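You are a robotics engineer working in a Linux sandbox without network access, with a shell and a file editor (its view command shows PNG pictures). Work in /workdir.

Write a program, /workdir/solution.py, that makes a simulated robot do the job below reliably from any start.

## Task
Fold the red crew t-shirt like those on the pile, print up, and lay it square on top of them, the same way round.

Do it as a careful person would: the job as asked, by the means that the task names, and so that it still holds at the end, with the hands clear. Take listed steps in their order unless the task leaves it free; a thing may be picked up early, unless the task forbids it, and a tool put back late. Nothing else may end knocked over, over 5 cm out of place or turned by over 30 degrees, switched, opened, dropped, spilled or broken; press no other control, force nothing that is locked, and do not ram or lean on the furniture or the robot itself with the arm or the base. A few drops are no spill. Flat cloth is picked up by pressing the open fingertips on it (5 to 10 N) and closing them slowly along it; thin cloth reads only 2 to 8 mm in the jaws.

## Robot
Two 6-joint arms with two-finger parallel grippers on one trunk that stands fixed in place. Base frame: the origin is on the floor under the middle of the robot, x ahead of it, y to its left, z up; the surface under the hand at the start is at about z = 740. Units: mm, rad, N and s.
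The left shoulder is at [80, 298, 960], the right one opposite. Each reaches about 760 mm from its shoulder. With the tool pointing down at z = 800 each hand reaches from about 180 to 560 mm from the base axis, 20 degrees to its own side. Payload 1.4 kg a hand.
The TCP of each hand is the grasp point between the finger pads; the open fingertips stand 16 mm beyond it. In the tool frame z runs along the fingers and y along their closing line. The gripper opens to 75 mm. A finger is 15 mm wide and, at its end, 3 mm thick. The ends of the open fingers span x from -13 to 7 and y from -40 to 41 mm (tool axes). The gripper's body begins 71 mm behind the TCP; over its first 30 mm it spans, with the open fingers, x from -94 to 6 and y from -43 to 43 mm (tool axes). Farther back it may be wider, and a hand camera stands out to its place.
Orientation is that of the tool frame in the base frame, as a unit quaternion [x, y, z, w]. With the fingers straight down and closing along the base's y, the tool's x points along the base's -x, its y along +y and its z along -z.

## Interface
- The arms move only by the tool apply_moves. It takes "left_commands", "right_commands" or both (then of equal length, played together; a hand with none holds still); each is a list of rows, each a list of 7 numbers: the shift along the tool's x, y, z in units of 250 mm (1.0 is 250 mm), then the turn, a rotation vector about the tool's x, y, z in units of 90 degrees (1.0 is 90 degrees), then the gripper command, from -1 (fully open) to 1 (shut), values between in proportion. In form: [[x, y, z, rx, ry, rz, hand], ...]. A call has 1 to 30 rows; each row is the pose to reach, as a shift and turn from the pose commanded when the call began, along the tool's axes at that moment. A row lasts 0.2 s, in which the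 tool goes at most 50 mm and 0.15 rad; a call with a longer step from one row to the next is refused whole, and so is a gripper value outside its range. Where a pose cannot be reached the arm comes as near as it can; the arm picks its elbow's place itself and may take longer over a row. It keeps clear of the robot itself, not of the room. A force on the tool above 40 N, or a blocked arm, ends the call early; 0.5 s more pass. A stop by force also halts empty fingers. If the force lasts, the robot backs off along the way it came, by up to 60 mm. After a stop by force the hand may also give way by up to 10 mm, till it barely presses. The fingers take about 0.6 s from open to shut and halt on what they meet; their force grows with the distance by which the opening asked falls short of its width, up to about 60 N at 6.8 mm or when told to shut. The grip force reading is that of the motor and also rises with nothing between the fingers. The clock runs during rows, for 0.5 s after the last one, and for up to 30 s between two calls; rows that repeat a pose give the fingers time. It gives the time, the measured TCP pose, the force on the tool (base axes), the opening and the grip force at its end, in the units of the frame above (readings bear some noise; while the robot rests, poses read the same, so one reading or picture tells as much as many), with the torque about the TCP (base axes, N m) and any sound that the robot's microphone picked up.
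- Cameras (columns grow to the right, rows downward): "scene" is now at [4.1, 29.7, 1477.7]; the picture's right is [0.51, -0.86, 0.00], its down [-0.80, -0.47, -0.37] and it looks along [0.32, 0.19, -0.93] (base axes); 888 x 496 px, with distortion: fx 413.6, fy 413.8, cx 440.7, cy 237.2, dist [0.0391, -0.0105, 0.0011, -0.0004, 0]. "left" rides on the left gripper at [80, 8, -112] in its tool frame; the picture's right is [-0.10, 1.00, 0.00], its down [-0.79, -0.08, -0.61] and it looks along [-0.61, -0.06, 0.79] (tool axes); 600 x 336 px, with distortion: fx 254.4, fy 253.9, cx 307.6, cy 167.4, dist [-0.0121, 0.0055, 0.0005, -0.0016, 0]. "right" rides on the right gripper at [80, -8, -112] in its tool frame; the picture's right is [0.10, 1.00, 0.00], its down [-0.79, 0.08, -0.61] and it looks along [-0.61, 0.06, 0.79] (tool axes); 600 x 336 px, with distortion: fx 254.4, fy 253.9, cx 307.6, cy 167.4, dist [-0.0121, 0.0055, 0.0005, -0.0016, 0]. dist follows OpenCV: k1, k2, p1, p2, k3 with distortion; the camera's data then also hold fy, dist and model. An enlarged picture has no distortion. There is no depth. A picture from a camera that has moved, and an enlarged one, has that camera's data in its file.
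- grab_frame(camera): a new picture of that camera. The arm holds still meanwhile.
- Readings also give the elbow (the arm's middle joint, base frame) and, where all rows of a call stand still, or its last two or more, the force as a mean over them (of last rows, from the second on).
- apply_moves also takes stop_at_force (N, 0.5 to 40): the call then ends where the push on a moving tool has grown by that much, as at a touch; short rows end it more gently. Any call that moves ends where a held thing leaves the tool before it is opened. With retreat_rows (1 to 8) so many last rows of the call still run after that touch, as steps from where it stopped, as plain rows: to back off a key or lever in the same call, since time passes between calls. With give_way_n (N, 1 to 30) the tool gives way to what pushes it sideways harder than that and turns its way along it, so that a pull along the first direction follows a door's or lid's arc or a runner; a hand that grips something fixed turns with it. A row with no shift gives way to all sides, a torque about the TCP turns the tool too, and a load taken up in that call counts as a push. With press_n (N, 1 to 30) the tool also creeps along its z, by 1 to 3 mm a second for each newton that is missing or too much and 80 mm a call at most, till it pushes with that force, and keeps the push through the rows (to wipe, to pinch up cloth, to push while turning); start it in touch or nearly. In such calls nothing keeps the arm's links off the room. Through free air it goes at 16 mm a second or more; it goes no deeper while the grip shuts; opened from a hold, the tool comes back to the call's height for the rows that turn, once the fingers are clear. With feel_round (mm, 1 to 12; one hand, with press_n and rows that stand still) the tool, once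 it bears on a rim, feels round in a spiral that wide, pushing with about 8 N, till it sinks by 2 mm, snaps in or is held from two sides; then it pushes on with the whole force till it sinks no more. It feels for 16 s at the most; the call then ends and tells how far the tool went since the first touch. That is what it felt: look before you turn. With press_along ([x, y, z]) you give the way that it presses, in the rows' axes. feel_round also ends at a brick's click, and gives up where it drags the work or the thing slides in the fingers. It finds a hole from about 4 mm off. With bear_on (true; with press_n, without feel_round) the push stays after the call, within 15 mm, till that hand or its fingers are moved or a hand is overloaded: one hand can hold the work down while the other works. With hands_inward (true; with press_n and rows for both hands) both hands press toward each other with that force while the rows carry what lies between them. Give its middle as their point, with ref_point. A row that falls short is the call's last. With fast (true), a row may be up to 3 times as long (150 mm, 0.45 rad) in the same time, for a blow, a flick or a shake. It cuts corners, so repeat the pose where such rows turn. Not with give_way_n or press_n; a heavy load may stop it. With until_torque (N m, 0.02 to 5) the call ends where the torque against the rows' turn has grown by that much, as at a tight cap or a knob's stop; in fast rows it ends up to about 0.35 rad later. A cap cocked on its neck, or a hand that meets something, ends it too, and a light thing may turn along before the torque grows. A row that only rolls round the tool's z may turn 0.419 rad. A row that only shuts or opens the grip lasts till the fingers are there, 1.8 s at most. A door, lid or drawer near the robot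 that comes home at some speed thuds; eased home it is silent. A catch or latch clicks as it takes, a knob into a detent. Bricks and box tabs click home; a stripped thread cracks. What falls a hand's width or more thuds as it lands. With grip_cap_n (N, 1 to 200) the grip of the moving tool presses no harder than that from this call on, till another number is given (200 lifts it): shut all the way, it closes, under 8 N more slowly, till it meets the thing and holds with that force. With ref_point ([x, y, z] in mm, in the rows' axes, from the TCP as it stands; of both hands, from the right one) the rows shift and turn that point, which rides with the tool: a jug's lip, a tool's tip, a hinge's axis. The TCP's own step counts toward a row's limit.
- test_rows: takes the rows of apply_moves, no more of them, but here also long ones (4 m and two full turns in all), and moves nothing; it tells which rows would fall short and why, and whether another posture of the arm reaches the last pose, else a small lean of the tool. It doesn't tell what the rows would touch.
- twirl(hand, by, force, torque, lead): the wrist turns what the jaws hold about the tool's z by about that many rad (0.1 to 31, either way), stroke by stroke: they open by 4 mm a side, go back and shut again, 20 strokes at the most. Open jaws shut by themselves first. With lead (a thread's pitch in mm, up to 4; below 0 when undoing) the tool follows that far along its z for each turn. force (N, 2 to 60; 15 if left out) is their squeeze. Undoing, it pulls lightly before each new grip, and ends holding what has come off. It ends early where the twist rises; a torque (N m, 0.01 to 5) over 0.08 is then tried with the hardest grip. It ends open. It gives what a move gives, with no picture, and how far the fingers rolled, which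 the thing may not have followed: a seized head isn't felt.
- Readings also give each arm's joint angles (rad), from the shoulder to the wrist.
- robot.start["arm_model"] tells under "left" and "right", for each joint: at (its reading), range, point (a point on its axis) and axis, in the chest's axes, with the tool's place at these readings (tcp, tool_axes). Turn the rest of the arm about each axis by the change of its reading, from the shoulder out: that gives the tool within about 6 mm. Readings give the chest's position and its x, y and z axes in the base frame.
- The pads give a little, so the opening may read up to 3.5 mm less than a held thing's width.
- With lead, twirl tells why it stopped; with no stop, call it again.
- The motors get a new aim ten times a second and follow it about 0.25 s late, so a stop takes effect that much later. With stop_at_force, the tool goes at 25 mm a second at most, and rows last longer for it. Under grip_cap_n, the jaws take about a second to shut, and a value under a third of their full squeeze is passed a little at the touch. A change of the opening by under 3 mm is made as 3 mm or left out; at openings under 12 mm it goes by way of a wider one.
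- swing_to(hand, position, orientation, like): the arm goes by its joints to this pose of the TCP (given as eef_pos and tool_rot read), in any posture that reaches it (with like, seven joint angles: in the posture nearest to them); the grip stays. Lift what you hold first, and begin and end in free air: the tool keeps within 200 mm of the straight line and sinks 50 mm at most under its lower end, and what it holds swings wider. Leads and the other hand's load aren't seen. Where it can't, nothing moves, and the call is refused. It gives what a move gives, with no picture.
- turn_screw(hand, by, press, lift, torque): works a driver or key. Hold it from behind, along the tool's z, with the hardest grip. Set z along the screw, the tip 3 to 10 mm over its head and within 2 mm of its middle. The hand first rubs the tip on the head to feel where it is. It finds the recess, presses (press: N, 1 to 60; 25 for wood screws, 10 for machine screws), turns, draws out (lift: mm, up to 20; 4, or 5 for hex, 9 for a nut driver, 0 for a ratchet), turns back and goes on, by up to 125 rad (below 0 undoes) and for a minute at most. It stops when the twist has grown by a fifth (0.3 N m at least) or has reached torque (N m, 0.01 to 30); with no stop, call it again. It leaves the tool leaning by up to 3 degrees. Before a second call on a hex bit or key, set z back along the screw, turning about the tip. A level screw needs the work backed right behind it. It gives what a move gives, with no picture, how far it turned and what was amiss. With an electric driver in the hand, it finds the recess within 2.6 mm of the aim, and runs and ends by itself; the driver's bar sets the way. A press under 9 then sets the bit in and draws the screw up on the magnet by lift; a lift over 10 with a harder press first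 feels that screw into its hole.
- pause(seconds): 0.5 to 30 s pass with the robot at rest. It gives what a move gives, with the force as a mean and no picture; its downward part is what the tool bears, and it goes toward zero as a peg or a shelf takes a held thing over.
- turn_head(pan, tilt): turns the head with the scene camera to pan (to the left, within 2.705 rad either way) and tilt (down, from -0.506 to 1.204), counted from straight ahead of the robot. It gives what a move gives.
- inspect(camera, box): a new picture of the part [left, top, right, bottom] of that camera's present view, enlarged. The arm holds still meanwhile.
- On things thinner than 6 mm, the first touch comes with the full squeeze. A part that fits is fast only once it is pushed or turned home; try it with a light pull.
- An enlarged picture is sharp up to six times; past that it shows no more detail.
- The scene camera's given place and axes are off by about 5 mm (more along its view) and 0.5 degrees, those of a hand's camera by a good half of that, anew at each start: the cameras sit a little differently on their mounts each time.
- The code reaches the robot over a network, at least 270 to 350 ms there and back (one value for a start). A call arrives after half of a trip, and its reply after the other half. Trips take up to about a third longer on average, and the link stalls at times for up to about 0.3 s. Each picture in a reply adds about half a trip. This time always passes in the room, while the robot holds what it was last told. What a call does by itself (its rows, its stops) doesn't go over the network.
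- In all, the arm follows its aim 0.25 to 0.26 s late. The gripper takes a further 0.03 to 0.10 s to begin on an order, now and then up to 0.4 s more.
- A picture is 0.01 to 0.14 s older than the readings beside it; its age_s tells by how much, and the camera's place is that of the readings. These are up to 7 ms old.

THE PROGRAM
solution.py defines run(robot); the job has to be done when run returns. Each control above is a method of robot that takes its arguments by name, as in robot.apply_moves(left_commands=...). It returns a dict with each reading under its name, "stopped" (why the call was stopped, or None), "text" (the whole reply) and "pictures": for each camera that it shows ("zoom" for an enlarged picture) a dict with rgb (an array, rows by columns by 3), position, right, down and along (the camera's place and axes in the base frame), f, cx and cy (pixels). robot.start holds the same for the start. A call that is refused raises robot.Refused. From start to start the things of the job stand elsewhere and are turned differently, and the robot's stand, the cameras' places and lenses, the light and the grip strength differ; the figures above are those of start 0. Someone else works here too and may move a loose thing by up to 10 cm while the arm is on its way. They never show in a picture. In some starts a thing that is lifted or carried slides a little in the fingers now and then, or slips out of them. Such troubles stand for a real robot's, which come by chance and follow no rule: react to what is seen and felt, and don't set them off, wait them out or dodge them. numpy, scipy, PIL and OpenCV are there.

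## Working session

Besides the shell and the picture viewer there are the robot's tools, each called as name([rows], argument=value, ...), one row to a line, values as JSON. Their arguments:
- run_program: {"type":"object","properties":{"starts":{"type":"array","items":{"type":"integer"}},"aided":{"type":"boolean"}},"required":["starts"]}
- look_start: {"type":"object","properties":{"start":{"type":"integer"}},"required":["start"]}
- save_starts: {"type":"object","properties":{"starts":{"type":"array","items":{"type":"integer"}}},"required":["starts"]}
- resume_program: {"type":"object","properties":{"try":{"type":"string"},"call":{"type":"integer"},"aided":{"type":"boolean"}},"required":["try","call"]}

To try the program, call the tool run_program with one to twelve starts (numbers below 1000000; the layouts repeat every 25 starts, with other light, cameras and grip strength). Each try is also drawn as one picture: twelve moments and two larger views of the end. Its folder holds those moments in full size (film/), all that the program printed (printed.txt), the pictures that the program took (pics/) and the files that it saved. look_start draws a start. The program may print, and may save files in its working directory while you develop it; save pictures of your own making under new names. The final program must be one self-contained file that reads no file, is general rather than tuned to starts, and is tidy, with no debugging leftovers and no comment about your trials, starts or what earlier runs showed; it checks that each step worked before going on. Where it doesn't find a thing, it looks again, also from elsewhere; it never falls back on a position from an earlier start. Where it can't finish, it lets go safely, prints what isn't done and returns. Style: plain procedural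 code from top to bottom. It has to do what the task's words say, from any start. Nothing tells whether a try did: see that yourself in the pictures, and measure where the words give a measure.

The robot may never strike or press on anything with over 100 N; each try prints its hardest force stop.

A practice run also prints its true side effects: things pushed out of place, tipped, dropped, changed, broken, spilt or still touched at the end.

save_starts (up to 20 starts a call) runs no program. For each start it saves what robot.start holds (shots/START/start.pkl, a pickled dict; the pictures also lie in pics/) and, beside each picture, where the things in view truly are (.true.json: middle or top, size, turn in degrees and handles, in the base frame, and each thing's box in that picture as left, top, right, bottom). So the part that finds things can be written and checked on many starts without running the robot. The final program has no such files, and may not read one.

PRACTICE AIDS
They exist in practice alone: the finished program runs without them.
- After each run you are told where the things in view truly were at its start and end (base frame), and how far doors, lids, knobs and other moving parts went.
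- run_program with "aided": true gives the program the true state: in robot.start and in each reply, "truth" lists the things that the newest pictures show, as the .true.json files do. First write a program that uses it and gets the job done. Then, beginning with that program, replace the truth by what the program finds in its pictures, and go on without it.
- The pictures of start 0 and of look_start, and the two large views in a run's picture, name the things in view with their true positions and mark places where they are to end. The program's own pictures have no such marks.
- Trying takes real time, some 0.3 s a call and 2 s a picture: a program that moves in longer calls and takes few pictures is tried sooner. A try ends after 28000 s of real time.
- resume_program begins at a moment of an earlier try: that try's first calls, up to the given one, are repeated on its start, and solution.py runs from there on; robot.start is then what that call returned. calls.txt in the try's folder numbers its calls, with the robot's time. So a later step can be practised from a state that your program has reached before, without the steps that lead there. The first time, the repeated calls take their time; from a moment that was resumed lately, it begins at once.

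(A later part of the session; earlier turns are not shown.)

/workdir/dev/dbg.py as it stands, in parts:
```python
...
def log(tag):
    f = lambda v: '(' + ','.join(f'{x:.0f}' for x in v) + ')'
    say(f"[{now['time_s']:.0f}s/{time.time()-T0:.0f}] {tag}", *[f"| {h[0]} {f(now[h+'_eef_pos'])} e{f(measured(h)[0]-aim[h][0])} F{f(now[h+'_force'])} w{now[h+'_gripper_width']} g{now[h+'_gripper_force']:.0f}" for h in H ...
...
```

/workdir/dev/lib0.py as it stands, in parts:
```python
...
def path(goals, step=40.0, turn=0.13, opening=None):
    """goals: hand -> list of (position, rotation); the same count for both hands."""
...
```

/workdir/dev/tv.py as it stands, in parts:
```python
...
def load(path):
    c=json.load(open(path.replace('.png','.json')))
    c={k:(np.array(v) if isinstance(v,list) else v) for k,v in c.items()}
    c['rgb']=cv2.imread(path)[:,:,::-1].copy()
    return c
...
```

View /tmp/a.png

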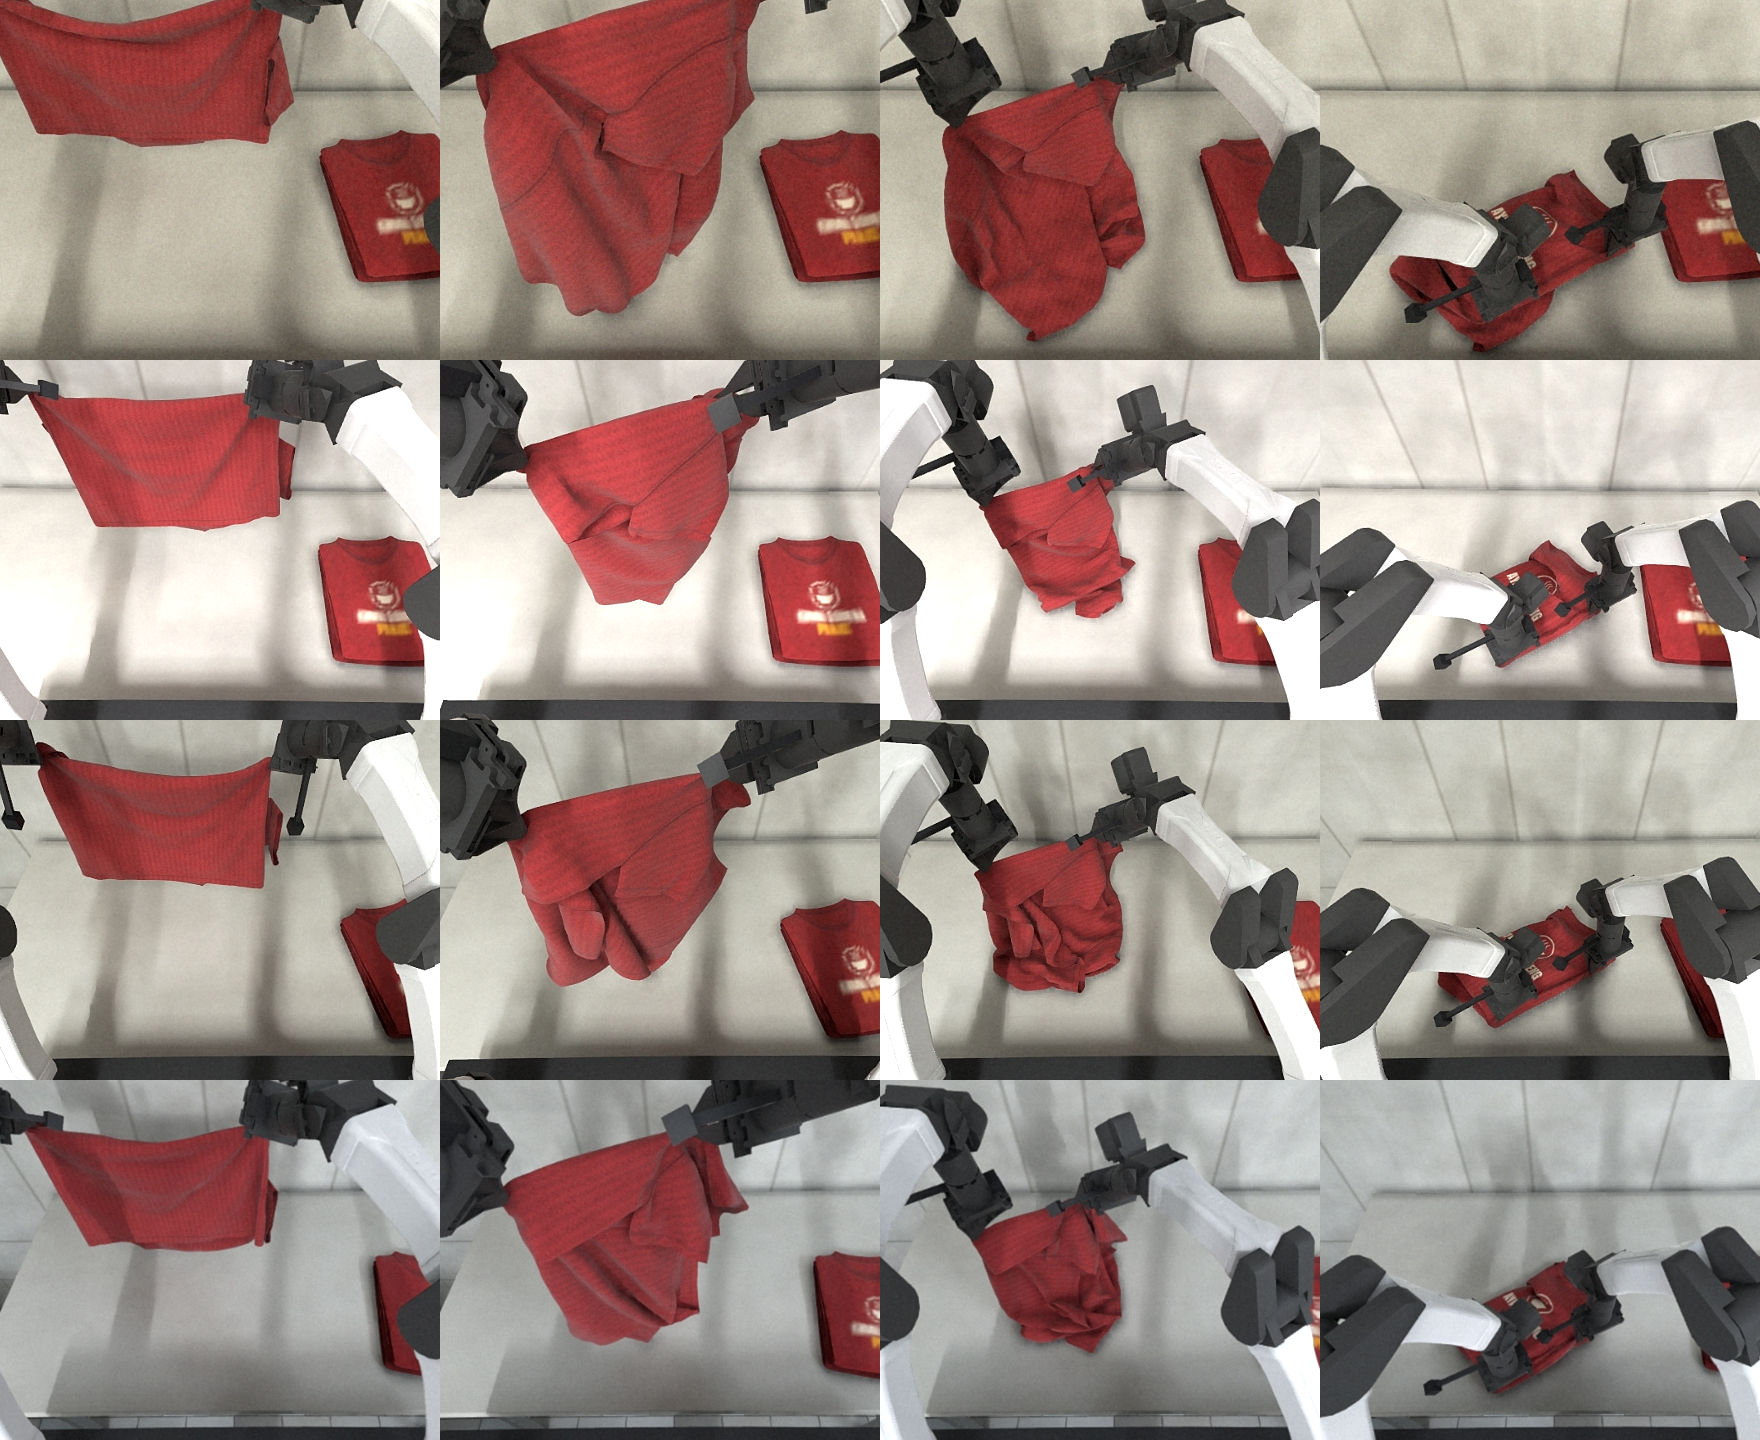

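View /workdir/runs/008_start4/film.png

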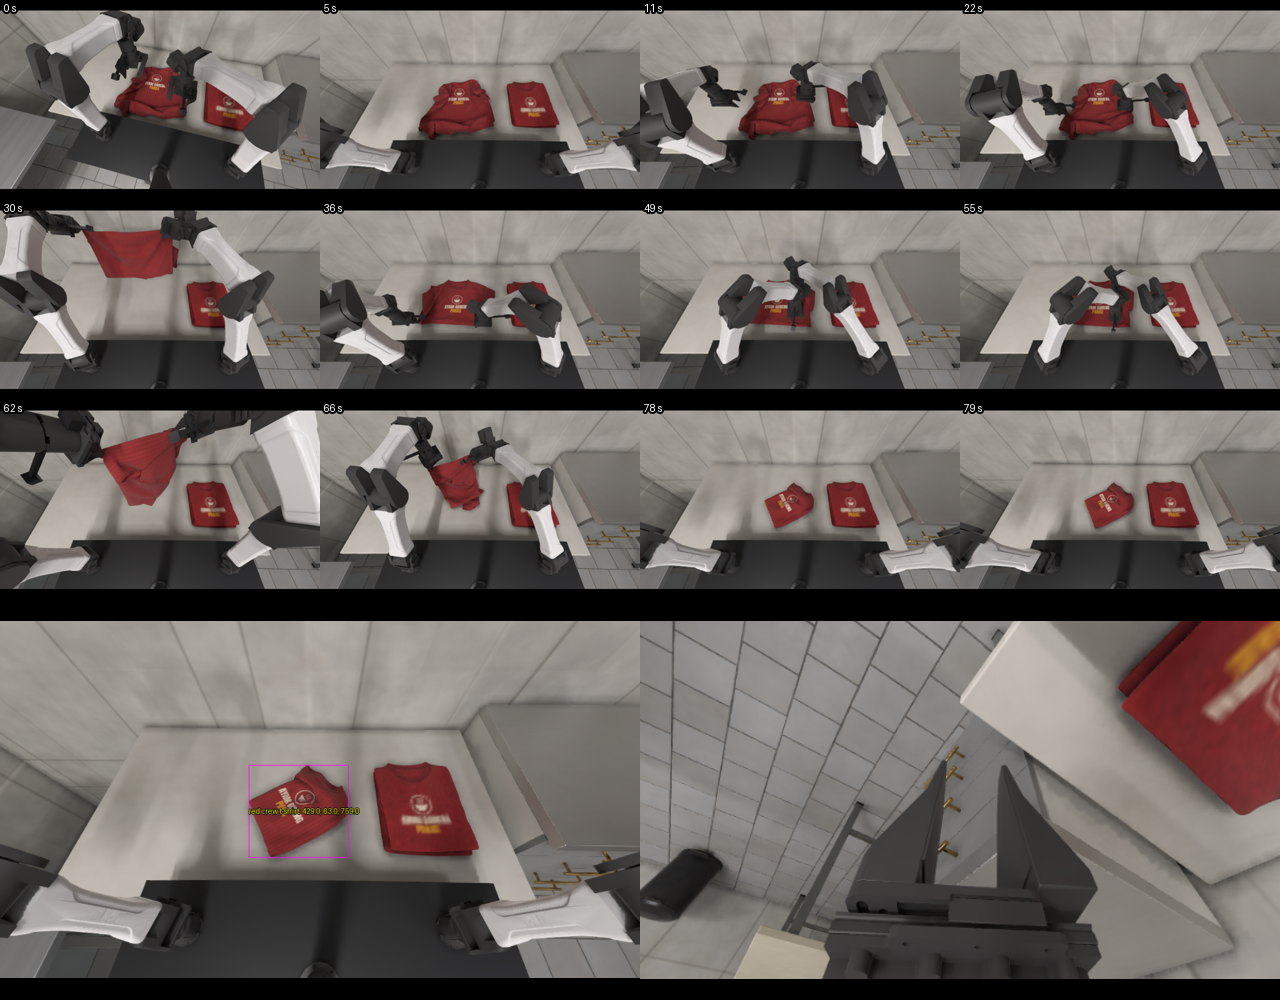

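```bash
cd /workdir; for s in 1 3 8 18; do echo == $s; grep -v "^test\|^pick\|truth {centre: \[[0-9, -]*\], top_z" runs/008_start$s/log.txt | sed 's/| l ([^|]*|/|/; s/, size[^]]*\]//; s/, foot.*//' | cut -c1-150 | awk '!/carry/ || /,7[4-9][0-9]\) e/'; done; grep -h "^test" runs/008_start1/log.txt | head -3
```

```text
== 1
{'close': (0.0,), 'span': 640, 'gyr': 170, 'phis': (-15, -30)}
pile ((6.205150776627502), ([ 505.81, -486.12]), ([ 1.  , -0.01]), (136.34782608695653), (168.0), ([1.  , 0.01]))
slide [ 517.81 -486.22] -0.4880272345129634 [ 532.81 -571.22] 20.0 offset -117.52632494517108 angle 0.49600703595432094
   push 0.0 right [ 401.87 -299.23  747.    -90.49  363.25 -444.59  747.    -70.49]
[36s/54] carry | r (367,-453,768) e(-3,13,5) F(-5,4,5) w74.9 g0
pile ((6.546541405289192), ([ 542.35, -559.89]), ([0.89, 0.46]), (138.04347826086956), (169.0), ([0.88, 0.47]))
slide [ 552.99 -554.35] 27.49758940222956 [ 517.81 -466.22] -32.98561663674253 offset 148.8470513147633 angle 10.760709849765973
   push 1.473011166452657 right [ 522.67 -779.82  754.01  -62.5   370.58 -628.89  747.    -95.49]
   EXTRA stopped in row 10 (right hand): the force on the tool passed its limit at 40 N (the readings are from after the stop); the commanded pose is 
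   EXTRA stopped in row 8 (right hand): the force on the tool passed its limit at 43 N (the readings are from after the stop); the commanded pose is n
pile ((6.635865378171312), ([ 538.76, -556.31]), ([0.91, 0.4 ]), (138.0434782608696), (169.0), ([0.91, 0.42]))
slide [ 549.73 -551.46] 23.852119762099417 [ 517.81 -566.22] -29.34014699661238 offset 380.07869293303287 angle 15.639967015529294
   push 12.233120256836157 left [ 794.76 -539.34  781.97   23.85  727.39 -674.77  775.32   -5.49]
   EXTRA None {'left hand out of reach, approached as far as the arm can': 'row 24 (row 24: the arm is stretched; short by 46.0 mm and 0.035 rad)'}
   EXTRA None {'left hand out of reach, approached as far as the arm can': 'row 1 (row 1: the arm is stretched; short by 18.0 mm and 0.0 rad)'}
   EXTRA None {'left hand out of reach, approached as far as the arm can': 'row 1 (row 1: the arm is stretched; short by 39.0 mm and 0.035 rad)'}
pile ((6.91618502568506), ([ 538.72, -556.39]), ([0.91, 0.41]), (138.0), (169.0), ([0.91, 0.42]))
slide [ 549.69 -551.52] 23.930089686681928 [ 517.81 -486.22] -24.41811692119489 offset 137.14296483401893 angle 14.305803209111815
   push 1.365449670951542 right [ 505.4  -774.67  754.51  -66.07  385.31 -661.1   747.    -90.49]
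   EXTRA stopped in row 4 (right hand): the force on the tool passed its limit at 40 N (the readings are from after the stop); the commanded pose is n
pile ((6.079744178474484), ([ 536.58, -554.18]), ([0.93, 0.37]), (138.0434782608696), (169.0), ([0.92, 0.38]))
== 3
{'close': (0.0,), 'span': 640, 'gyr': 170, 'phis': (-45, -60)}
   truth {centre: [393, -484, 769], yaw: -72, tilt: 0
   truth {centre: [393, -482, 749], yaw: -74, tilt: 0
pile ((9.305065015895838), ([ 375.11, -485.95]), ([0.95, 0.3 ]), (133.52173913043478), (163.5), ([0.95, 0.32]))
slide [ 386.56 -482.38] 17.329504986617906 [ 401.56 -567.38] 20.0 offset -77.20962811174466 angle -17.321525185176554
   push 0.29419765042158263 right [ 257.46 -327.82  747.    -72.67  233.44 -474.25  747.68  -52.67]
[35s/54] carry | r (238,-470,771) e(-9,22,8) F(-2,4,8) w75.0 g0
   truth {centre: [411, -535, 769], yaw: -46, tilt: 0
   truth {centre: [400, -532, 749], yaw: -53, tilt: 0
pile ((10.398299367275026), ([ 398.59, -539.37]), ([0.74, 0.67]), (133.82608695652175), (166.0), ([0.72, 0.7 ]))
slide [ 407.46 -531.29] 42.314459868190276 [ 386.56 -462.38] -29.98495488157237 offset 237.5202770953275 angle -10.453828975584045
   push 0.8976898106871803 right [ 435.81 -757.02  747.82  -47.69  296.17 -662.29  747.    -77.67]
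   EXTRA stopped in row 10 (right hand): the force on the tool passed its limit at 40 N (the readings are from after the stop); the commanded pose is 
   truth {centre: [401, -534, 769], yaw: -54, tilt: 0
   truth {centre: [396, -531, 749], yaw: -57, tilt: 0
pile ((9.658749420535827), ([ 387.07, -537.18]), ([0.82, 0.57]), (133.95652173913047), (168.5), ([0.8, 0.6]))
slide [ 396.92 -530.32] 34.86181001680204 [ 386.56 -562.38] -22.532305030184133 offset 573.9680236975835 angle -41.49391393084934
   push 0.0 right [ 398.09 -302.82  747.    -55.14  476.96 -362.46  747.    -77.67]
[58s/87] carry | r (479,-376,771) e(-2,8,8) F(-6,4,2) w75.0 g0
   truth {centre: [413, -573, 769], yaw: -68, tilt: 0
   truth {centre: [412, -563, 749], yaw: -69, tilt: 0
pile ((9.702615095923631), ([ 396.04, -572.85]), ([0.93, 0.36]), (133.7826086956522), (167.0), ([0.92, 0.38]))
slide [ 407.25 -568.56] 20.925489654816225 [ 386.56 -482.38] -3.5959846681983194 offset 34.66566488895953 angle -5.633213690949489
   push 0.9718263515280015 right [ 441.3  -754.68  752.3   -69.07  405.9  -660.71  748.15  -72.67]
[70s/105] carry | r (408,-660,780) e(11,-26,17) F(-6,4,3) w75.0 g0
   truth {centre: [396, -507, 769], yaw: -74, tilt: 0
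   truth {centre: [405, -527, 749], yaw: -71, tilt: 0
pile ((9.696301213275234), ([ 378.51, -507.36]), ([0.97, 0.26]), (133.6521739130435), (163.5), ([0.96, 0.28]))
== 8
{'close': (0.0,), 'span': 640, 'gyr': 130, 'phis': (-75, -90)}
   truth {centre: [478, -509, 769], yaw: -95, tilt: 0
   truth {centre: [483, -512, 749], yaw: -98, tilt: 0
pile ((7.108743252427559), ([ 470.91, -516.78]), ([ 0.99, -0.11]), (138.82608695652175), (168.5), ([ 1.  , -0.09]))
slide [ 482.84 -518.06] -6.1554777410973 [ 497.84 -603.06] 20.0 offset -83.83782879857124 angle 6.1634575425386515
   push 0.0 right [ 419.43 -324.15  747.    -96.16  374.32 -452.24  747.    -76.16]
[33s/49] carry | r (377,-456,770) e(-2,17,7) F(-3,3,2) w74.8 g0
   truth {centre: [496, -571, 749], yaw: -76, tilt: 0
   truth {centre: [500, -584, 769], yaw: -71, tilt: 0
pile ((8.847433970949954), ([ 496.66, -599.7 ]), ([0.95, 0.31]), (139.56521739130434), (171.0), ([0.95, 0.33]))
slide [ 508.08 -596.03] 17.803328733773313 [ 482.84 -498.06] -28.958806474870613 offset 57.01294291479377 angle 11.125788085205471
   push 1.4954873588821702 right [ 510.67 -790.55  757.37  -72.2   392.85 -659.71  747.   -101.16]
[45s/67] carry | r (400,-644,764) e(2,-11,2) F(5,-8,0) w74.8 g0
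   truth {centre: [494, -501, 769], yaw: -101, tilt: 0
   truth {centre: [492, -509, 749], yaw: -99, tilt: 0
pile ((7.015949535642074), ([ 486.46, -506.57]), ([ 0.98, -0.2 ]), (138.52173913043478), (169.0), ([ 0.98, -0.19]))
slide [ 498.21 -509.01] -11.73488932119421 [ 482.84 -598.06] 0.5794115800969095 offset -6.009507888911496 angle 1.6493641512879123
   push 0.0 right [ 530.16 -325.67  747.   -101.73  510.99 -424.23  747.   -101.16]
[58s/85] carry | r (512,-431,773) e(5,15,10) F(2,2,2) w74.8 g0
   truth {centre: [484, -585, 769], yaw: -99, tilt: 0
   truth {centre: [484, -571, 749], yaw: -99, tilt: 0
pile ((8.47006923941866), ([ 477.14, -591.21]), ([ 0.98, -0.18]), (139.30434782608697), (169.0), ([ 0.99, -0.16]))
slide [ 488.94 -593.38] -10.403848597092505 [ 482.84 -518.06] 4.248370855995205 offset -49.790960545947016 angle 12.911383202162199
   push 1.2340078545264939 right [ 504.32 -785.31  765.16 -100.4   513.47 -698.39  759.31  -96.16]
[70s/103] carry | r (512,-684,776) e(0,-17,4) F(3,-5,0) w74.8 g0
   truth {centre: [489, -526, 769], yaw: -98, tilt: 0
   truth {centre: [487, -540, 749], yaw: -97, tilt: 0
pile ((8.423809083589315), ([ 481.58, -533.42]), ([ 0.99, -0.15]), (138.69565217391306), (168.5), ([ 0.99, -0.13]))
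== 18
{'close': (0.0,), 'span': 640, 'gyr': 210, 'phis': ()}
pile ((6.91161249692701), ([ 499.87, -508.16]), ([1.  , 0.06]), (137.52173913043484), (171.0), ([1.  , 0.09]))
slide [ 511.84 -507.44] 3.4384178576380076 [ 526.84 -592.44] 20.0 offset -169.190252334792 angle -3.430438056196678
   push 0.0 right [ 369.92 -329.63  747.    -86.56  336.65 -483.07  747.    -66.56]
[13s/16] carry | r (343,-490,769) e(-2,14,6) F(-2,3,1) w74.9 g0
pile ((10.552409491192922), ([ 540.09, -588.42]), ([0.88, 0.47]), (139.04347826086962), (174.0), ([0.86, 0.51]))
slide [ 550.7 -582.8] 27.892083052190834 [ 511.84 -487.44] -29.453665194552826 offset 197.7964763407081 angle 9.001607371127548
   push 1.624172067426574 right [ 521.93 -808.48  753.82  -62.11  376.1  -659.8   747.    -91.56]
   EXTRA stopped in row 5 (right hand): the force on the tool passed its limit at 40 N (the readings are from after the stop); the commanded pose is n
   EXTRA stopped in row 10 (right hand): the force on the tool passed its limit at 40 N (the readings are from after the stop); the commanded pose is 
[26s/32] carry | r (406,-687,791) e(0,0,0) F(3,-3,-0) w74.9 g0
pile ((11.231251073998086), ([ 539.79, -587.13]), ([0.89, 0.46]), (139.3478260869565), (172.0), ([0.87, 0.5 ]))
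slide [ 550.45 -581.62] 27.318054385792333 [ 511.84 -587.44] -28.879636528154325 offset 578.9400975137371 angle -4.311021909071428
   push 12.132261602100643 left [ 794.3  -554.71  782.65   27.32  728.37 -681.37  776.93   -1.56]
   EXTRA None {'left hand out of reach, approached as far as the arm can': 'row 23 (row 23: the arm is stretched; short by 13.0 mm and 0.052 rad)'}
   EXTRA None {'left hand out of reach, approached as far as the arm can': 'row 1 (row 1: the arm is stretched; short by 17.0 mm and 0.017 rad)'}
   EXTRA None {'left hand out of reach, approached as far as the arm can': 'row 1 (row 1: the arm is stretched; short by 39.0 mm and 0.052 rad)'}
pile ((10.547354610268977), ([ 539.98, -587.15]), ([0.89, 0.46]), (139.30434782608694), (172.5), ([0.87, 0.5 ]))
slide [ 550.62 -581.6 ] 27.565060018991925 [ 511.84 -507.44] -24.126642161353917 offset 194.6133421580553 angle 12.101192287596191
   push 1.626106401106632 right [ 520.56 -807.11  753.97  -62.43  391.64 -690.98  749.32  -86.56]
   EXTRA stopped in row 4 (right hand): the force on the tool passed its limit at 40 N (the readings are from after the stop); the commanded pose is n
pile ((9.774687019333815), ([ 539.83, -587.17]), ([0.89, 0.46]), (138.95652173913047), (172.5), ([0.87, 0.49]))
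test -15 430 -150 left hand would fall short: row 4 (row 4: the arm would meet the robot's body; short by 112.0 mm and 1.484 rad; no clear posture reaches the last pose from here)
test -15 430 -200 left hand would fall short: row 3, 4 (row 3: the arm would meet the other arm; short by 36.0 mm and 0.017 rad; no clear posture reaches the last pose from here) right hand would fall short: row 3 (row 3: the arm would meet the other arm; short by 24.0 mm and 0.07 rad; another posture of the arm reaches the last pose)
test -15 430 -250 left hand would fall short: row 3, 4 (row 3: the arm would meet the other arm; short by 69.0 mm and 0.017 rad; another posture of the arm reaches the last pose)
```

```bash
cd /workdir; python3 - <<'E'
import re,collections
T=collections.defaultdict(dict)
for s in (1,3,8):
    for l in open(f'runs/008_start{s}/log.txt'):
        w=l.split()
        if w[0]=='test':
            t=' '.join(w[4:]); m=re.findall(r'(left|right) hand would fall short: row ([\d, ]+) \(row \d: ([^;]*); short by ([\d.]+)',t)
            T[int(w[1])][int(w[2]),int(w[3])]=' '.join(f"{a[0]}{b.replace(', ','')}{'A' if 'other' in c else 'B' if 'body' in c else 'S'}{float(d):.0f}" for a,b,c,d in m) or ('ok' if 'short' not in t else t[:20])
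        if w[0]=='pick' and s==1: print(l[:200].strip())
for phi in T:
    print(phi)
    for cx in (430,480,540): print('  ',cx,*[f"{cy}:{T[phi][cx,cy]:18s}" for cy in (-150,-200,-250,-300,-350)])
E
for s in 0 2 4 5 7 9 11 13; do echo == $s; grep -B1 -A1 "^panel" runs/008_start$s/log.txt | cut -c1-200; done; grep -h truth runs/008_start11/log.txt | cut -c1-200
```

```text
pick 0 -100 left hand would fall short: row 2 (row 2: the arm would meet the other arm; short by 33.0 mm and 0.07 rad; another posture of the arm reaches the last pose) right hand would fall short: ro
pick 0 -50 every row is in reach
pick 0 0 every row is in reach
pick 0 50 every row is in reach
pick 0 100 every row is in reach
pick 0 150 every row is in reach
pick -15 -100 every row is in reach
pick -15 -50 every row is in reach
pick -15 0 every row is in reach
pick -15 50 every row is in reach
pick -15 100 every row is in reach
pick -15 150 every row is in reach
-15
   430 -150:l4B112             -200:l34A36 r3A24       -250:l34A69             -300:l34A65             -350:l134A16           
   480 -150:l4A36 r4A32        -200:ok                 -250:l4S41              -300:l4B5               -350:l14A7             
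   540 -150:ok                 -200:ok                 -250:ok                 -300:ok                 -350:l14S4             
-30
   430 -150:ok                 -200:ok                 -250:ok                 -300:l4B124             -350:l4B124            
   480 -150:ok                 -200:ok                 -250:ok                 -300:l4S51              -350:l4B13             
   540 -150:ok                 -200:ok                 -250:ok                 -300:ok                 -350:ok                
-45
   430 -150:ok                 -200:ok                 -250:ok                 -300:l4B87              -350:l4B85             
   480 -150:ok                 -200:ok                 -250:ok                 -300:ok                 -350:l4B28             
   540 -150:ok                 -200:ok                 -250:ok                 -300:ok                 -350:ok                
-60
   430 -150:ok                 -200:ok                 -250:ok                 -300:ok                 -350:ok                
   480 -150:ok                 -200:ok                 -250:ok                 -300:ok                 -350:ok                
   540 -150:ok                 -200:ok                 -250:ok                 -300:ok                 -350:ok                
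-75
   430 -150:ok                 -200:ok                 -250:ok                 -300:ok                 -350:ok                
   480 -150:ok                 -200:ok                 -250:ok                 -300:ok                 -350:ok                
   540 -150:ok                 -200:ok                 -250:ok                 -300:ok                 -350:ok                
-90
   430 -150:ok                 -200:ok                 -250:ok                 -300:ok                 -350:ok                
   480 -150:ok                 -200:ok                 -250:ok                 -300:ok                 -350:ok                
   540 -150:ok                 -200:ok                 -250:ok                 -300:ok                 -350:ok                
== 0
   truth {centre: [439, 147, 748], top_z: 777, own_corners: [[553, 408, 742], [546, -66, 742], [474, -78, 741], [516, 341, 745]], lies_open: 0.51, neck: [643, 138, 742]}
panel (([485.58, 148.78]), ([ 1.  , -0.08])) waist [207.0, 194.0, 190.0] top [161.0, 186.0, 171.0, 187.0, 162.0] sides [(244.0, 241.0), (255.0, 275.0), (268.0, 281.0)]
pinch {'left': (([303.,  25.]), -5, (-5, 0)), 'right': (([555.,   5.]), -5, (-5, 26))}
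== 2
   truth {centre: [432, 158, 749], top_z: 781, own_corners: [[490, 420, 742], [528, -68, 742], [481, -41, 745], [522, 351, 741]], lies_open: 0.51, neck: [649, 139, 742]}
panel (([484.33, 148.71]), ([ 1.  , -0.07])) waist [199.0, 200.0, 198.0] top [159.0, 188.0, 172.0, 187.0, 158.0] sides [(241.0, 221.0), (260.0, 240.0), (265.0, 263.0)]
pinch {'left': (([295.,  24.]), -4, (-4, 0)), 'right': (([539.,   6.]), -4, (-4, 24))}
== 4
   truth {centre: [439, 158, 749], top_z: 781, own_corners: [[590, 377, 742], [490, -58, 751], [479, -84, 741], [499, 357, 750]], lies_open: 0.49, neck: [639, 174, 742]}
panel (([476.31, 158.07]), ([ 1.  , -0.01])) waist [183.0, 190.0, 201.0] top [144.0, 179.0, 169.0, 178.0, 156.0] sides [(236.0, 235.0), (239.0, 266.0), (262.0, 279.0)]
pinch {'left': (([292.,  22.]), 0, (0, 0)), 'right': (([534.,  20.]), 0, (0, 24))}
== 5
   truth {centre: [435, 152, 748], top_z: 775, own_corners: [[537, 404, 742], [536, -90, 742], [477, -70, 741], [490, 324, 745]], lies_open: 0.5, neck: [642, 148, 742]}
panel (([479.73, 154.11]), ([ 1.  , -0.05])) waist [204.0, 205.0, 202.0] top [159.0, 186.0, 168.0, 186.0, 159.0] sides [(233.0, 235.0), (243.0, 267.0), (248.0, 284.0)]
pinch {'left': (([289.,  25.]), -3, (-3, 0)), 'right': (([522.,  14.]), -3, (-3, 20))}
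== 7
   truth {centre: [436, 170, 749], top_z: 774, own_corners: [[549, 389, 742], [478, -39, 742], [503, -54, 741], [485, 363, 754]], lies_open: 0.5, neck: [641, 195, 742]}
panel (([465.97, 170.85]), ([1.  , 0.07])) waist [192.0, 206.0, 218.0] top [134.0, 170.0, 162.0, 176.0, 152.0] sides [(235.0, 227.0), (237.0, 255.0), (256.0, 275.0)]
pinch {'left': (([276.,  19.]), 4, (4, 0)), 'right': (([493.,  34.]), 4, (4, 18))}
== 9
   truth {centre: [435, 169, 751], top_z: 786, own_corners: [[582, 375, 750], [521, -64, 742], [495, -66, 748], [518, 384, 747]], lies_open: 0.46, neck: [615, 169, 759]}
panel (([440.88, 196.84]), ([1.  , 0.03])) waist [158.0, 174.0, 175.0] top [167.0, 177.0, 183.0, 190.0, 174.0] sides [(193.0, 258.0), (205.0, 283.0), (229.0, 296.0)]
pinch {'left': (([288.,  54.]), 2, (2, 0)), 'right': (([556.,  62.]), 2, (2, 36))}
== 11
   truth {centre: [432, 158, 747], top_z: 764, own_corners: [[581, 396, 742], [535, -78, 741], [478, -80, 741], [490, 404, 741]], lies_open: 0.5, neck: [616, 161, 742]}
panel (([448.92, 168.98]), ([1.  , 0.01])) waist [168.0, 166.0, 169.0] top [167.0, 197.0, 179.0, 196.0, 170.0] sides [(241.0, 248.0), (267.0, 270.0), (298.0, 297.0)]
pinch {'left': (([299.,  30.]), 0, (0, 0)), 'right': (([565.,  32.]), 0, (0, 32))}
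== 13
   truth {centre: [442, 144, 748], top_z: 778, own_corners: [[554, 407, 742], [578, -79, 742], [456, -80, 741], [530, 345, 745]], lies_open: 0.5, neck: [640, 123, 742]}
panel (([479.93, 135.84]), ([ 1.  , -0.08])) waist [201.0, 192.0, 181.0] top [157.0, 185.0, 169.0, 184.0, 161.0] sides [(253.0, 237.0), (266.0, 262.0), (279.0, 269.0)]
pinch {'left': (([306.,  12.]), -5, (-5, 0)), 'right': (([559.,  -9.]), -5, (-5, 26))}
   truth {centre: [473, 103, 757], top_z: 803, own_corners: [[241, 234, 742], [348, -128, 742], [589, -78, 766], [497, 284, 753]], lies_open: 0.45, neck: [649, 117, 742]}
   truth {centre: [651, 124, 1054], top_z: 1260, own_corners: [[642, 281, 994], [620, -117, 1193], [613, -107, 860], [647, 337, 961]], lies_open: 0.13, neck: [660, 184, 809]}
   truth {centre: [397, 110, 748], top_z: 786, own_corners: [[371, 273, 741], [213, -136, 747], [534, -109, 741], [519, 321, 741]], lies_open: 0.66, neck: [668, 133, 742]}
   truth {centre: [645, 164, 991], top_z: 1158, own_corners: [[626, 395, 827], [608, -69, 836], [643, -83, 922], [648, 408, 929]], lies_open: 0.12, neck: [653, 167, 813]}
   truth {centre: [432, 158, 747], top_z: 764, own_corners: [[581, 396, 742], [535, -78, 741], [478, -80, 741], [490, 404, 741]], lies_open: 0.5, neck: [616, 161, 742]}
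   truth {centre: [432, 158, 747], top_z: 764, own_corners: [[581, 396, 742], [535, -78, 741], [478, -80, 741], [490, 404, 741]], lies_open: 0.5, neck: [616, 161, 742]}
   truth {centre: [432, 158, 747], top_z: 764, own_corners: [[581, 396, 742], [535, -78, 741], [478, -80, 741], [490, 404, 741]], lies_open: 0.5, neck: [616, 161, 742]}
   truth {centre: [432, 158, 747], top_z: 764, own_corners: [[581, 396, 742], [535, -78, 741], [478, -80, 741], [490, 404, 741]], lies_open: 0.5, neck: [616, 161, 742]}
   truth {centre: [432, 158, 747], top_z: 764, own_corners: [[581, 396, 742], [535, -78, 741], [478, -80, 741], [490, 404, 741]], lies_open: 0.5, neck: [616, 161, 742]}
```

```bash
cd /workdir; python3 - <<'E'
import glob,cv2,numpy as np,json
ims=[]
for s in (0,1,2,3,4,5,7,8,9,11,13,18):
    fs=sorted(f for f in glob.glob(f'runs/008_start{s}/pics/*_scene.png') if '/000_' not in f)
    im=cv2.resize(cv2.imread(fs[0]),(592,331),interpolation=cv2.INTER_AREA); cv2.putText(im,str(s),(5,20),0,.7,(0,255,255),2); ims.append(im)
cv2.imwrite('/tmp/a.png',np.vstack([np.hstack(ims[i:i+3]) for i in range(0,12,3)]))
for s in range(20):
    for f in glob.glob(f'shots/{s}/pics/*true.json'):
        for t in json.load(open(f))['things']:
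            if 'shirt' not in t['name']: print(s,f[-20:],t)
E
```

```text
(no output)
```

View /tmp/a.png

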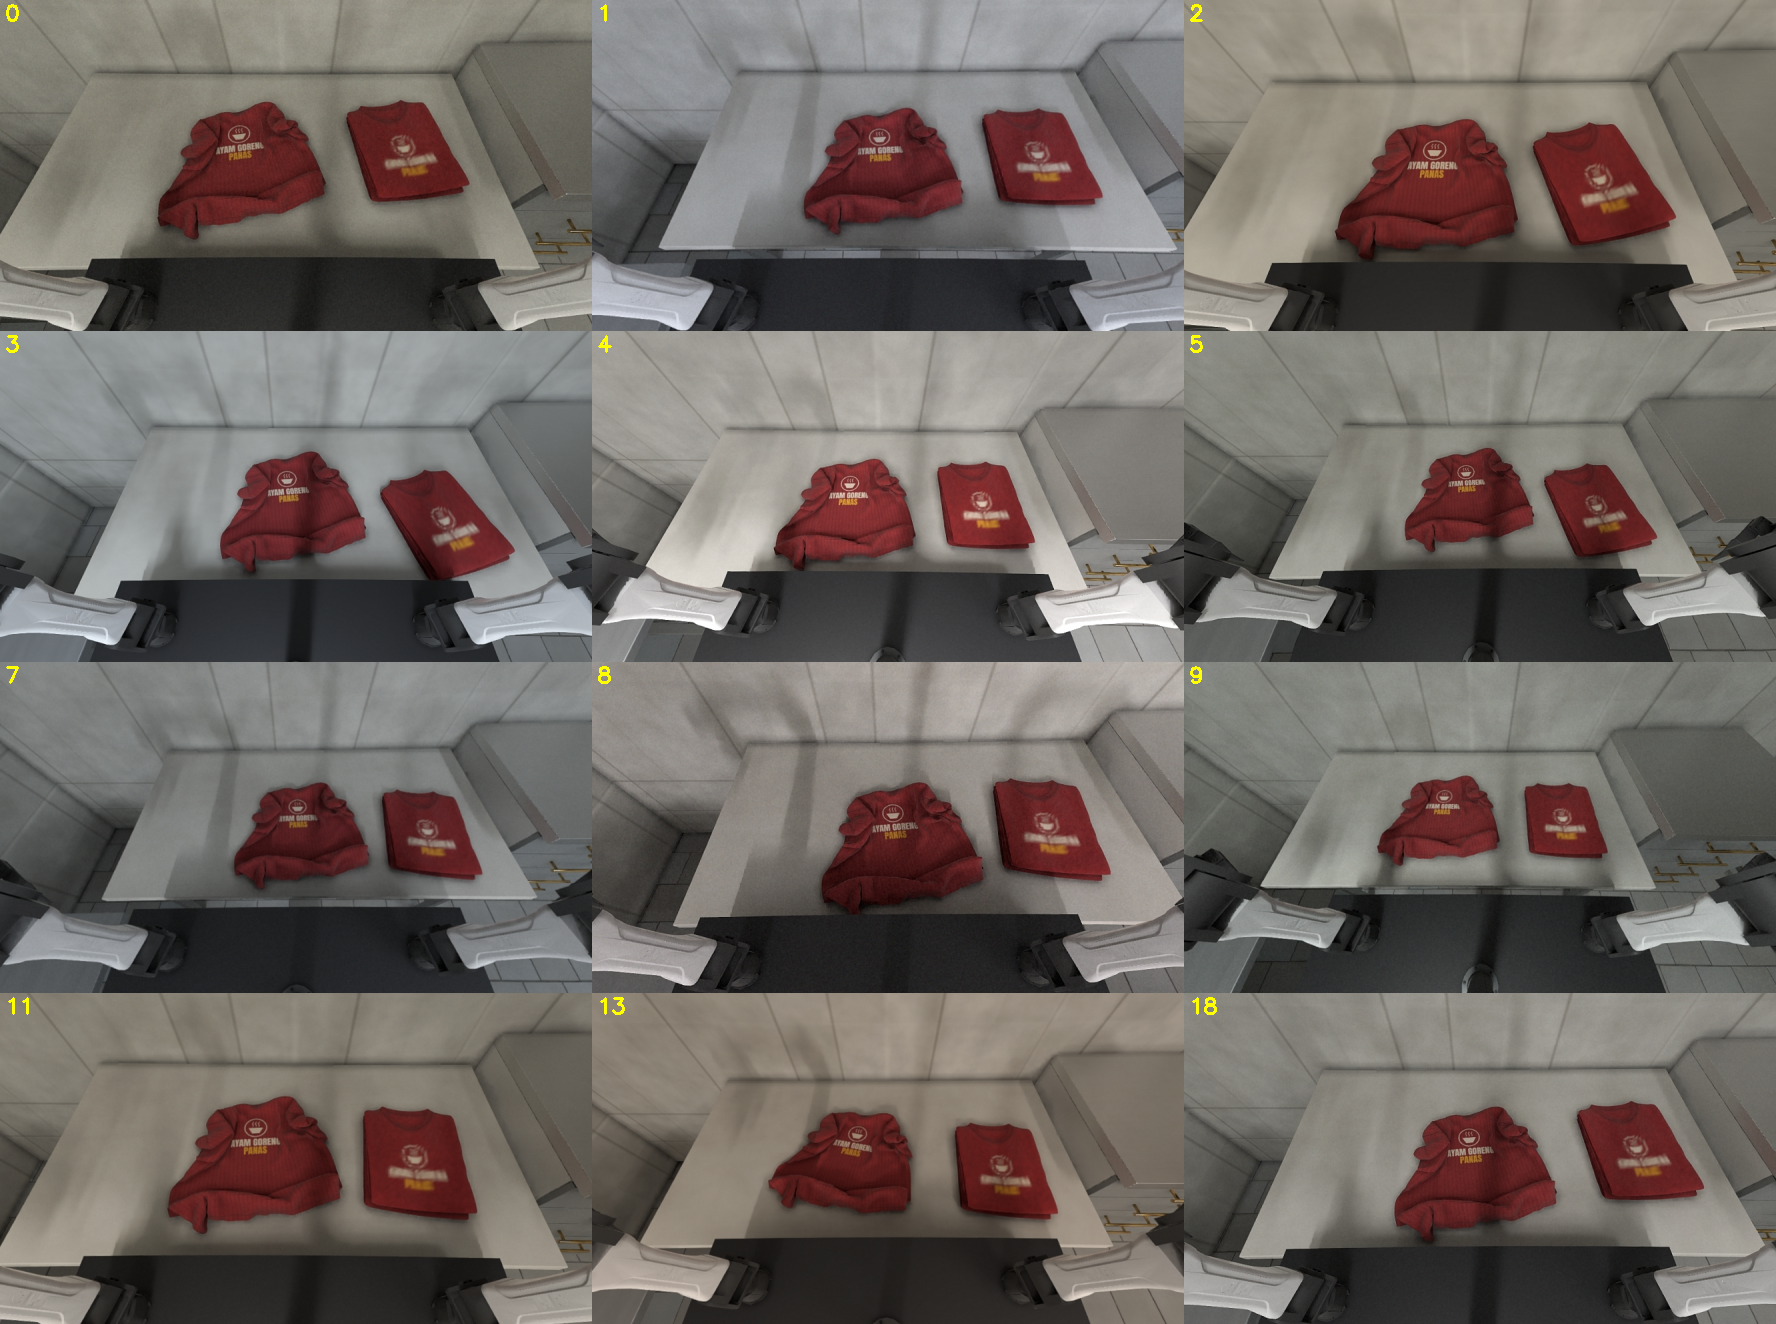

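```bash
cd /workdir; cat dev/tv.py | head -40; python3 - <<'E'
import sys,glob,numpy as np,cv2
sys.path.insert(0,'dev')
from tv import load
def ray(c,u,v):
    K=np.array([[c.get('f',c.get('fx')),0,c['cx']],[0,c['fy'],c['cy']],[0,0,1]])
    x,y=cv2.undistortPoints(np.array([[[u*1.5,v*1.5]]],float),K,np.array(c['dist']))[0,0]
    return np.array(c['position']),np.array(c['along'])+x*np.array(c['right'])+y*np.array(c['down'])
for s,tf,tn,uf,un,cy in ((0,(452,74),(540,268),(481,42),(560,195),-340),(2,(1648-1184,84),(1735-1184,280),(1676-1184,52),(1762-1184,221),-337),(4,(1018-592,432-331),(1085-592,570-331),(1043-592,408-331),(1115-592,540-331),-348),(9,(1595-1184,753-662),(1656-1184,887-662),(1616-1184,728-662),(1670-1184,837-662),-342),(13,(1031-592,1080-993),(1112-592,1240-993),(1057-592,1053-993),(1132-592,1183-993),-398)):
    c=load(sorted(f for f in glob.glob(f'runs/008_start{s}/pics/*_scene.png') if '/000_' not in f)[0])
    def hit(px,k,val):
        o,d=ray(c,*px); return o+d*(val-o[k])/d[k]
    a=hit(tf,2,740);b=hit(tn,2,740);f=hit(uf,0,a[0]+5);n=hit(un,2,f[2])
    print(s,cy,a.round(),b.round(),f.round(),n.round())
import json
for s in range(20):
    t=[t for f in glob.glob(f'shots/{s}/pics/*true.json') for t in json.load(open(f))['things'] if 'folded' in t['name'] and t['centre'][2]>760]
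    print(s,t and (t[0]['centre'][:2],t[0]['yaw']+90),end='; ')
E
```

```text
import json, numpy as np, cv2, sys
def load(path):
    c=json.load(open(path.replace('.png','.json')))
    c={k:(np.array(v) if isinstance(v,list) else v) for k,v in c.items()}
    c['rgb']=cv2.imread(path)[:,:,::-1].copy()
    return c
def project(c,P):
    d=np.asarray(P,float)-c['position']
    z=d@c['along']; x=d@c['right']/z; y=d@c['down']/z
    if 'dist' in c:
        k1,k2,p1,p2,k3=c['dist']; r2=x*x+y*y; g=1+k1*r2+k2*r2**2+k3*r2**3
        x,y=x*g+2*p1*x*y+p2*(r2+2*x*x),y*g+p1*(r2+2*y*y)+2*p2*x*y
    return np.stack([c['cx']+c['f']*x,c['cy']+c.get('fy',c['f'])*y],-1)
def top(c,z=742,x0=50,x1=1000,y0=-800,y1=900,res=1.25,grid=True,gain=1.0):
    xs=np.arange(x1,x0,-res); ys=np.arange(y1,y0,-res)
    X,Y=np.meshgrid(xs,ys,indexing='ij')
    uv=project(c,np.stack([X,Y,np.full_like(X,z,dtype=float)],-1)).astype(np.float32)
    im=cv2.remap(c['rgb'],uv[...,0],uv[...,1],cv2.INTER_CUBIC)[:,:,::-1].copy()
    im=np.clip(im*gain,0,255).astype(np.uint8)
    if grid:
        o=im.copy()
        for x in range(int(np.ceil(x0/100))*100,int(x1),100):
            r=int((x1-x)/res); cv2.line(o,(0,r),(im.shape[1],r),(255,255,0),1); cv2.putText(im,str(x),(2,r-2),0,.4,(0,255,255),1);cv2.putText(o,str(x),(2,r-2),0,.4,(0,255,255),1)
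        for y in range(int(np.ceil(y0/100))*100,int(y1),100):
            r=int((y1-y)/res); cv2.line(o,(r,0),(r,im.shape[0]),(255,255,0),1); cv2.putText(im,str(y),(r+2,12),0,.4,(0,255,255),1);cv2.putText(o,str(y),(r+2,12),0,.4,(0,255,255),1)
        im=cv2.addWeighted(im,.75,o,.25,0)
    return im
0 -340 [ 902. -625.  740.] [ 179. -621.  740.] [ 907. -661.  876.] [ 316. -633.  876.]
2 -337 [ 836. -636.  740.] [ 157. -623.  740.] [ 841. -661.  875.] [ 255. -629.  875.]
4 -348 [ 833. -633.  740.] [ 200. -639.  740.] [ 838. -674.  870.] [ 253. -652.  870.]
9 -342 [ 938. -637.  740.] [ 225. -630.  740.] [ 943. -669.  883.] [ 349. -630.  883.]
13 -398 [ 900. -674.  740.] [ 193. -676.  740.] [ 905. -711.  875.] [ 316. -688.  875.]
0 ([536.0, -340.0], 10.0); 1 ([527.0, -475.0], 1.0); 2 ([433.0, -337.0], 15.0); 3 ([393.0, -484.0], 18.0); 4 ([452.0, -348.0], 2.0); 5 ([424.0, -433.0], 13.0); 6 ([359.0, -440.0], -3.0); 7 ([470.0, -487.0], -6.0); 8 ([478.0, -509.0], -5.0); 9 ([513.0, -342.0], -1.0); 10 ([446.0, -322.0], 8.0); 11 ([478.0, -356.0], -5.0); 12 []; 13 ([438.0, -398.0], -3.0); 14 ([422.0, -346.0], 10.0); 15 ([426.0, -402.0], 9.0); 16 ([462.0, -394.0], 8.0); 17 []; 18 ([506.0, -504.0], 5.0); 19 ([381.0, -511.0], 15.0); 
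```

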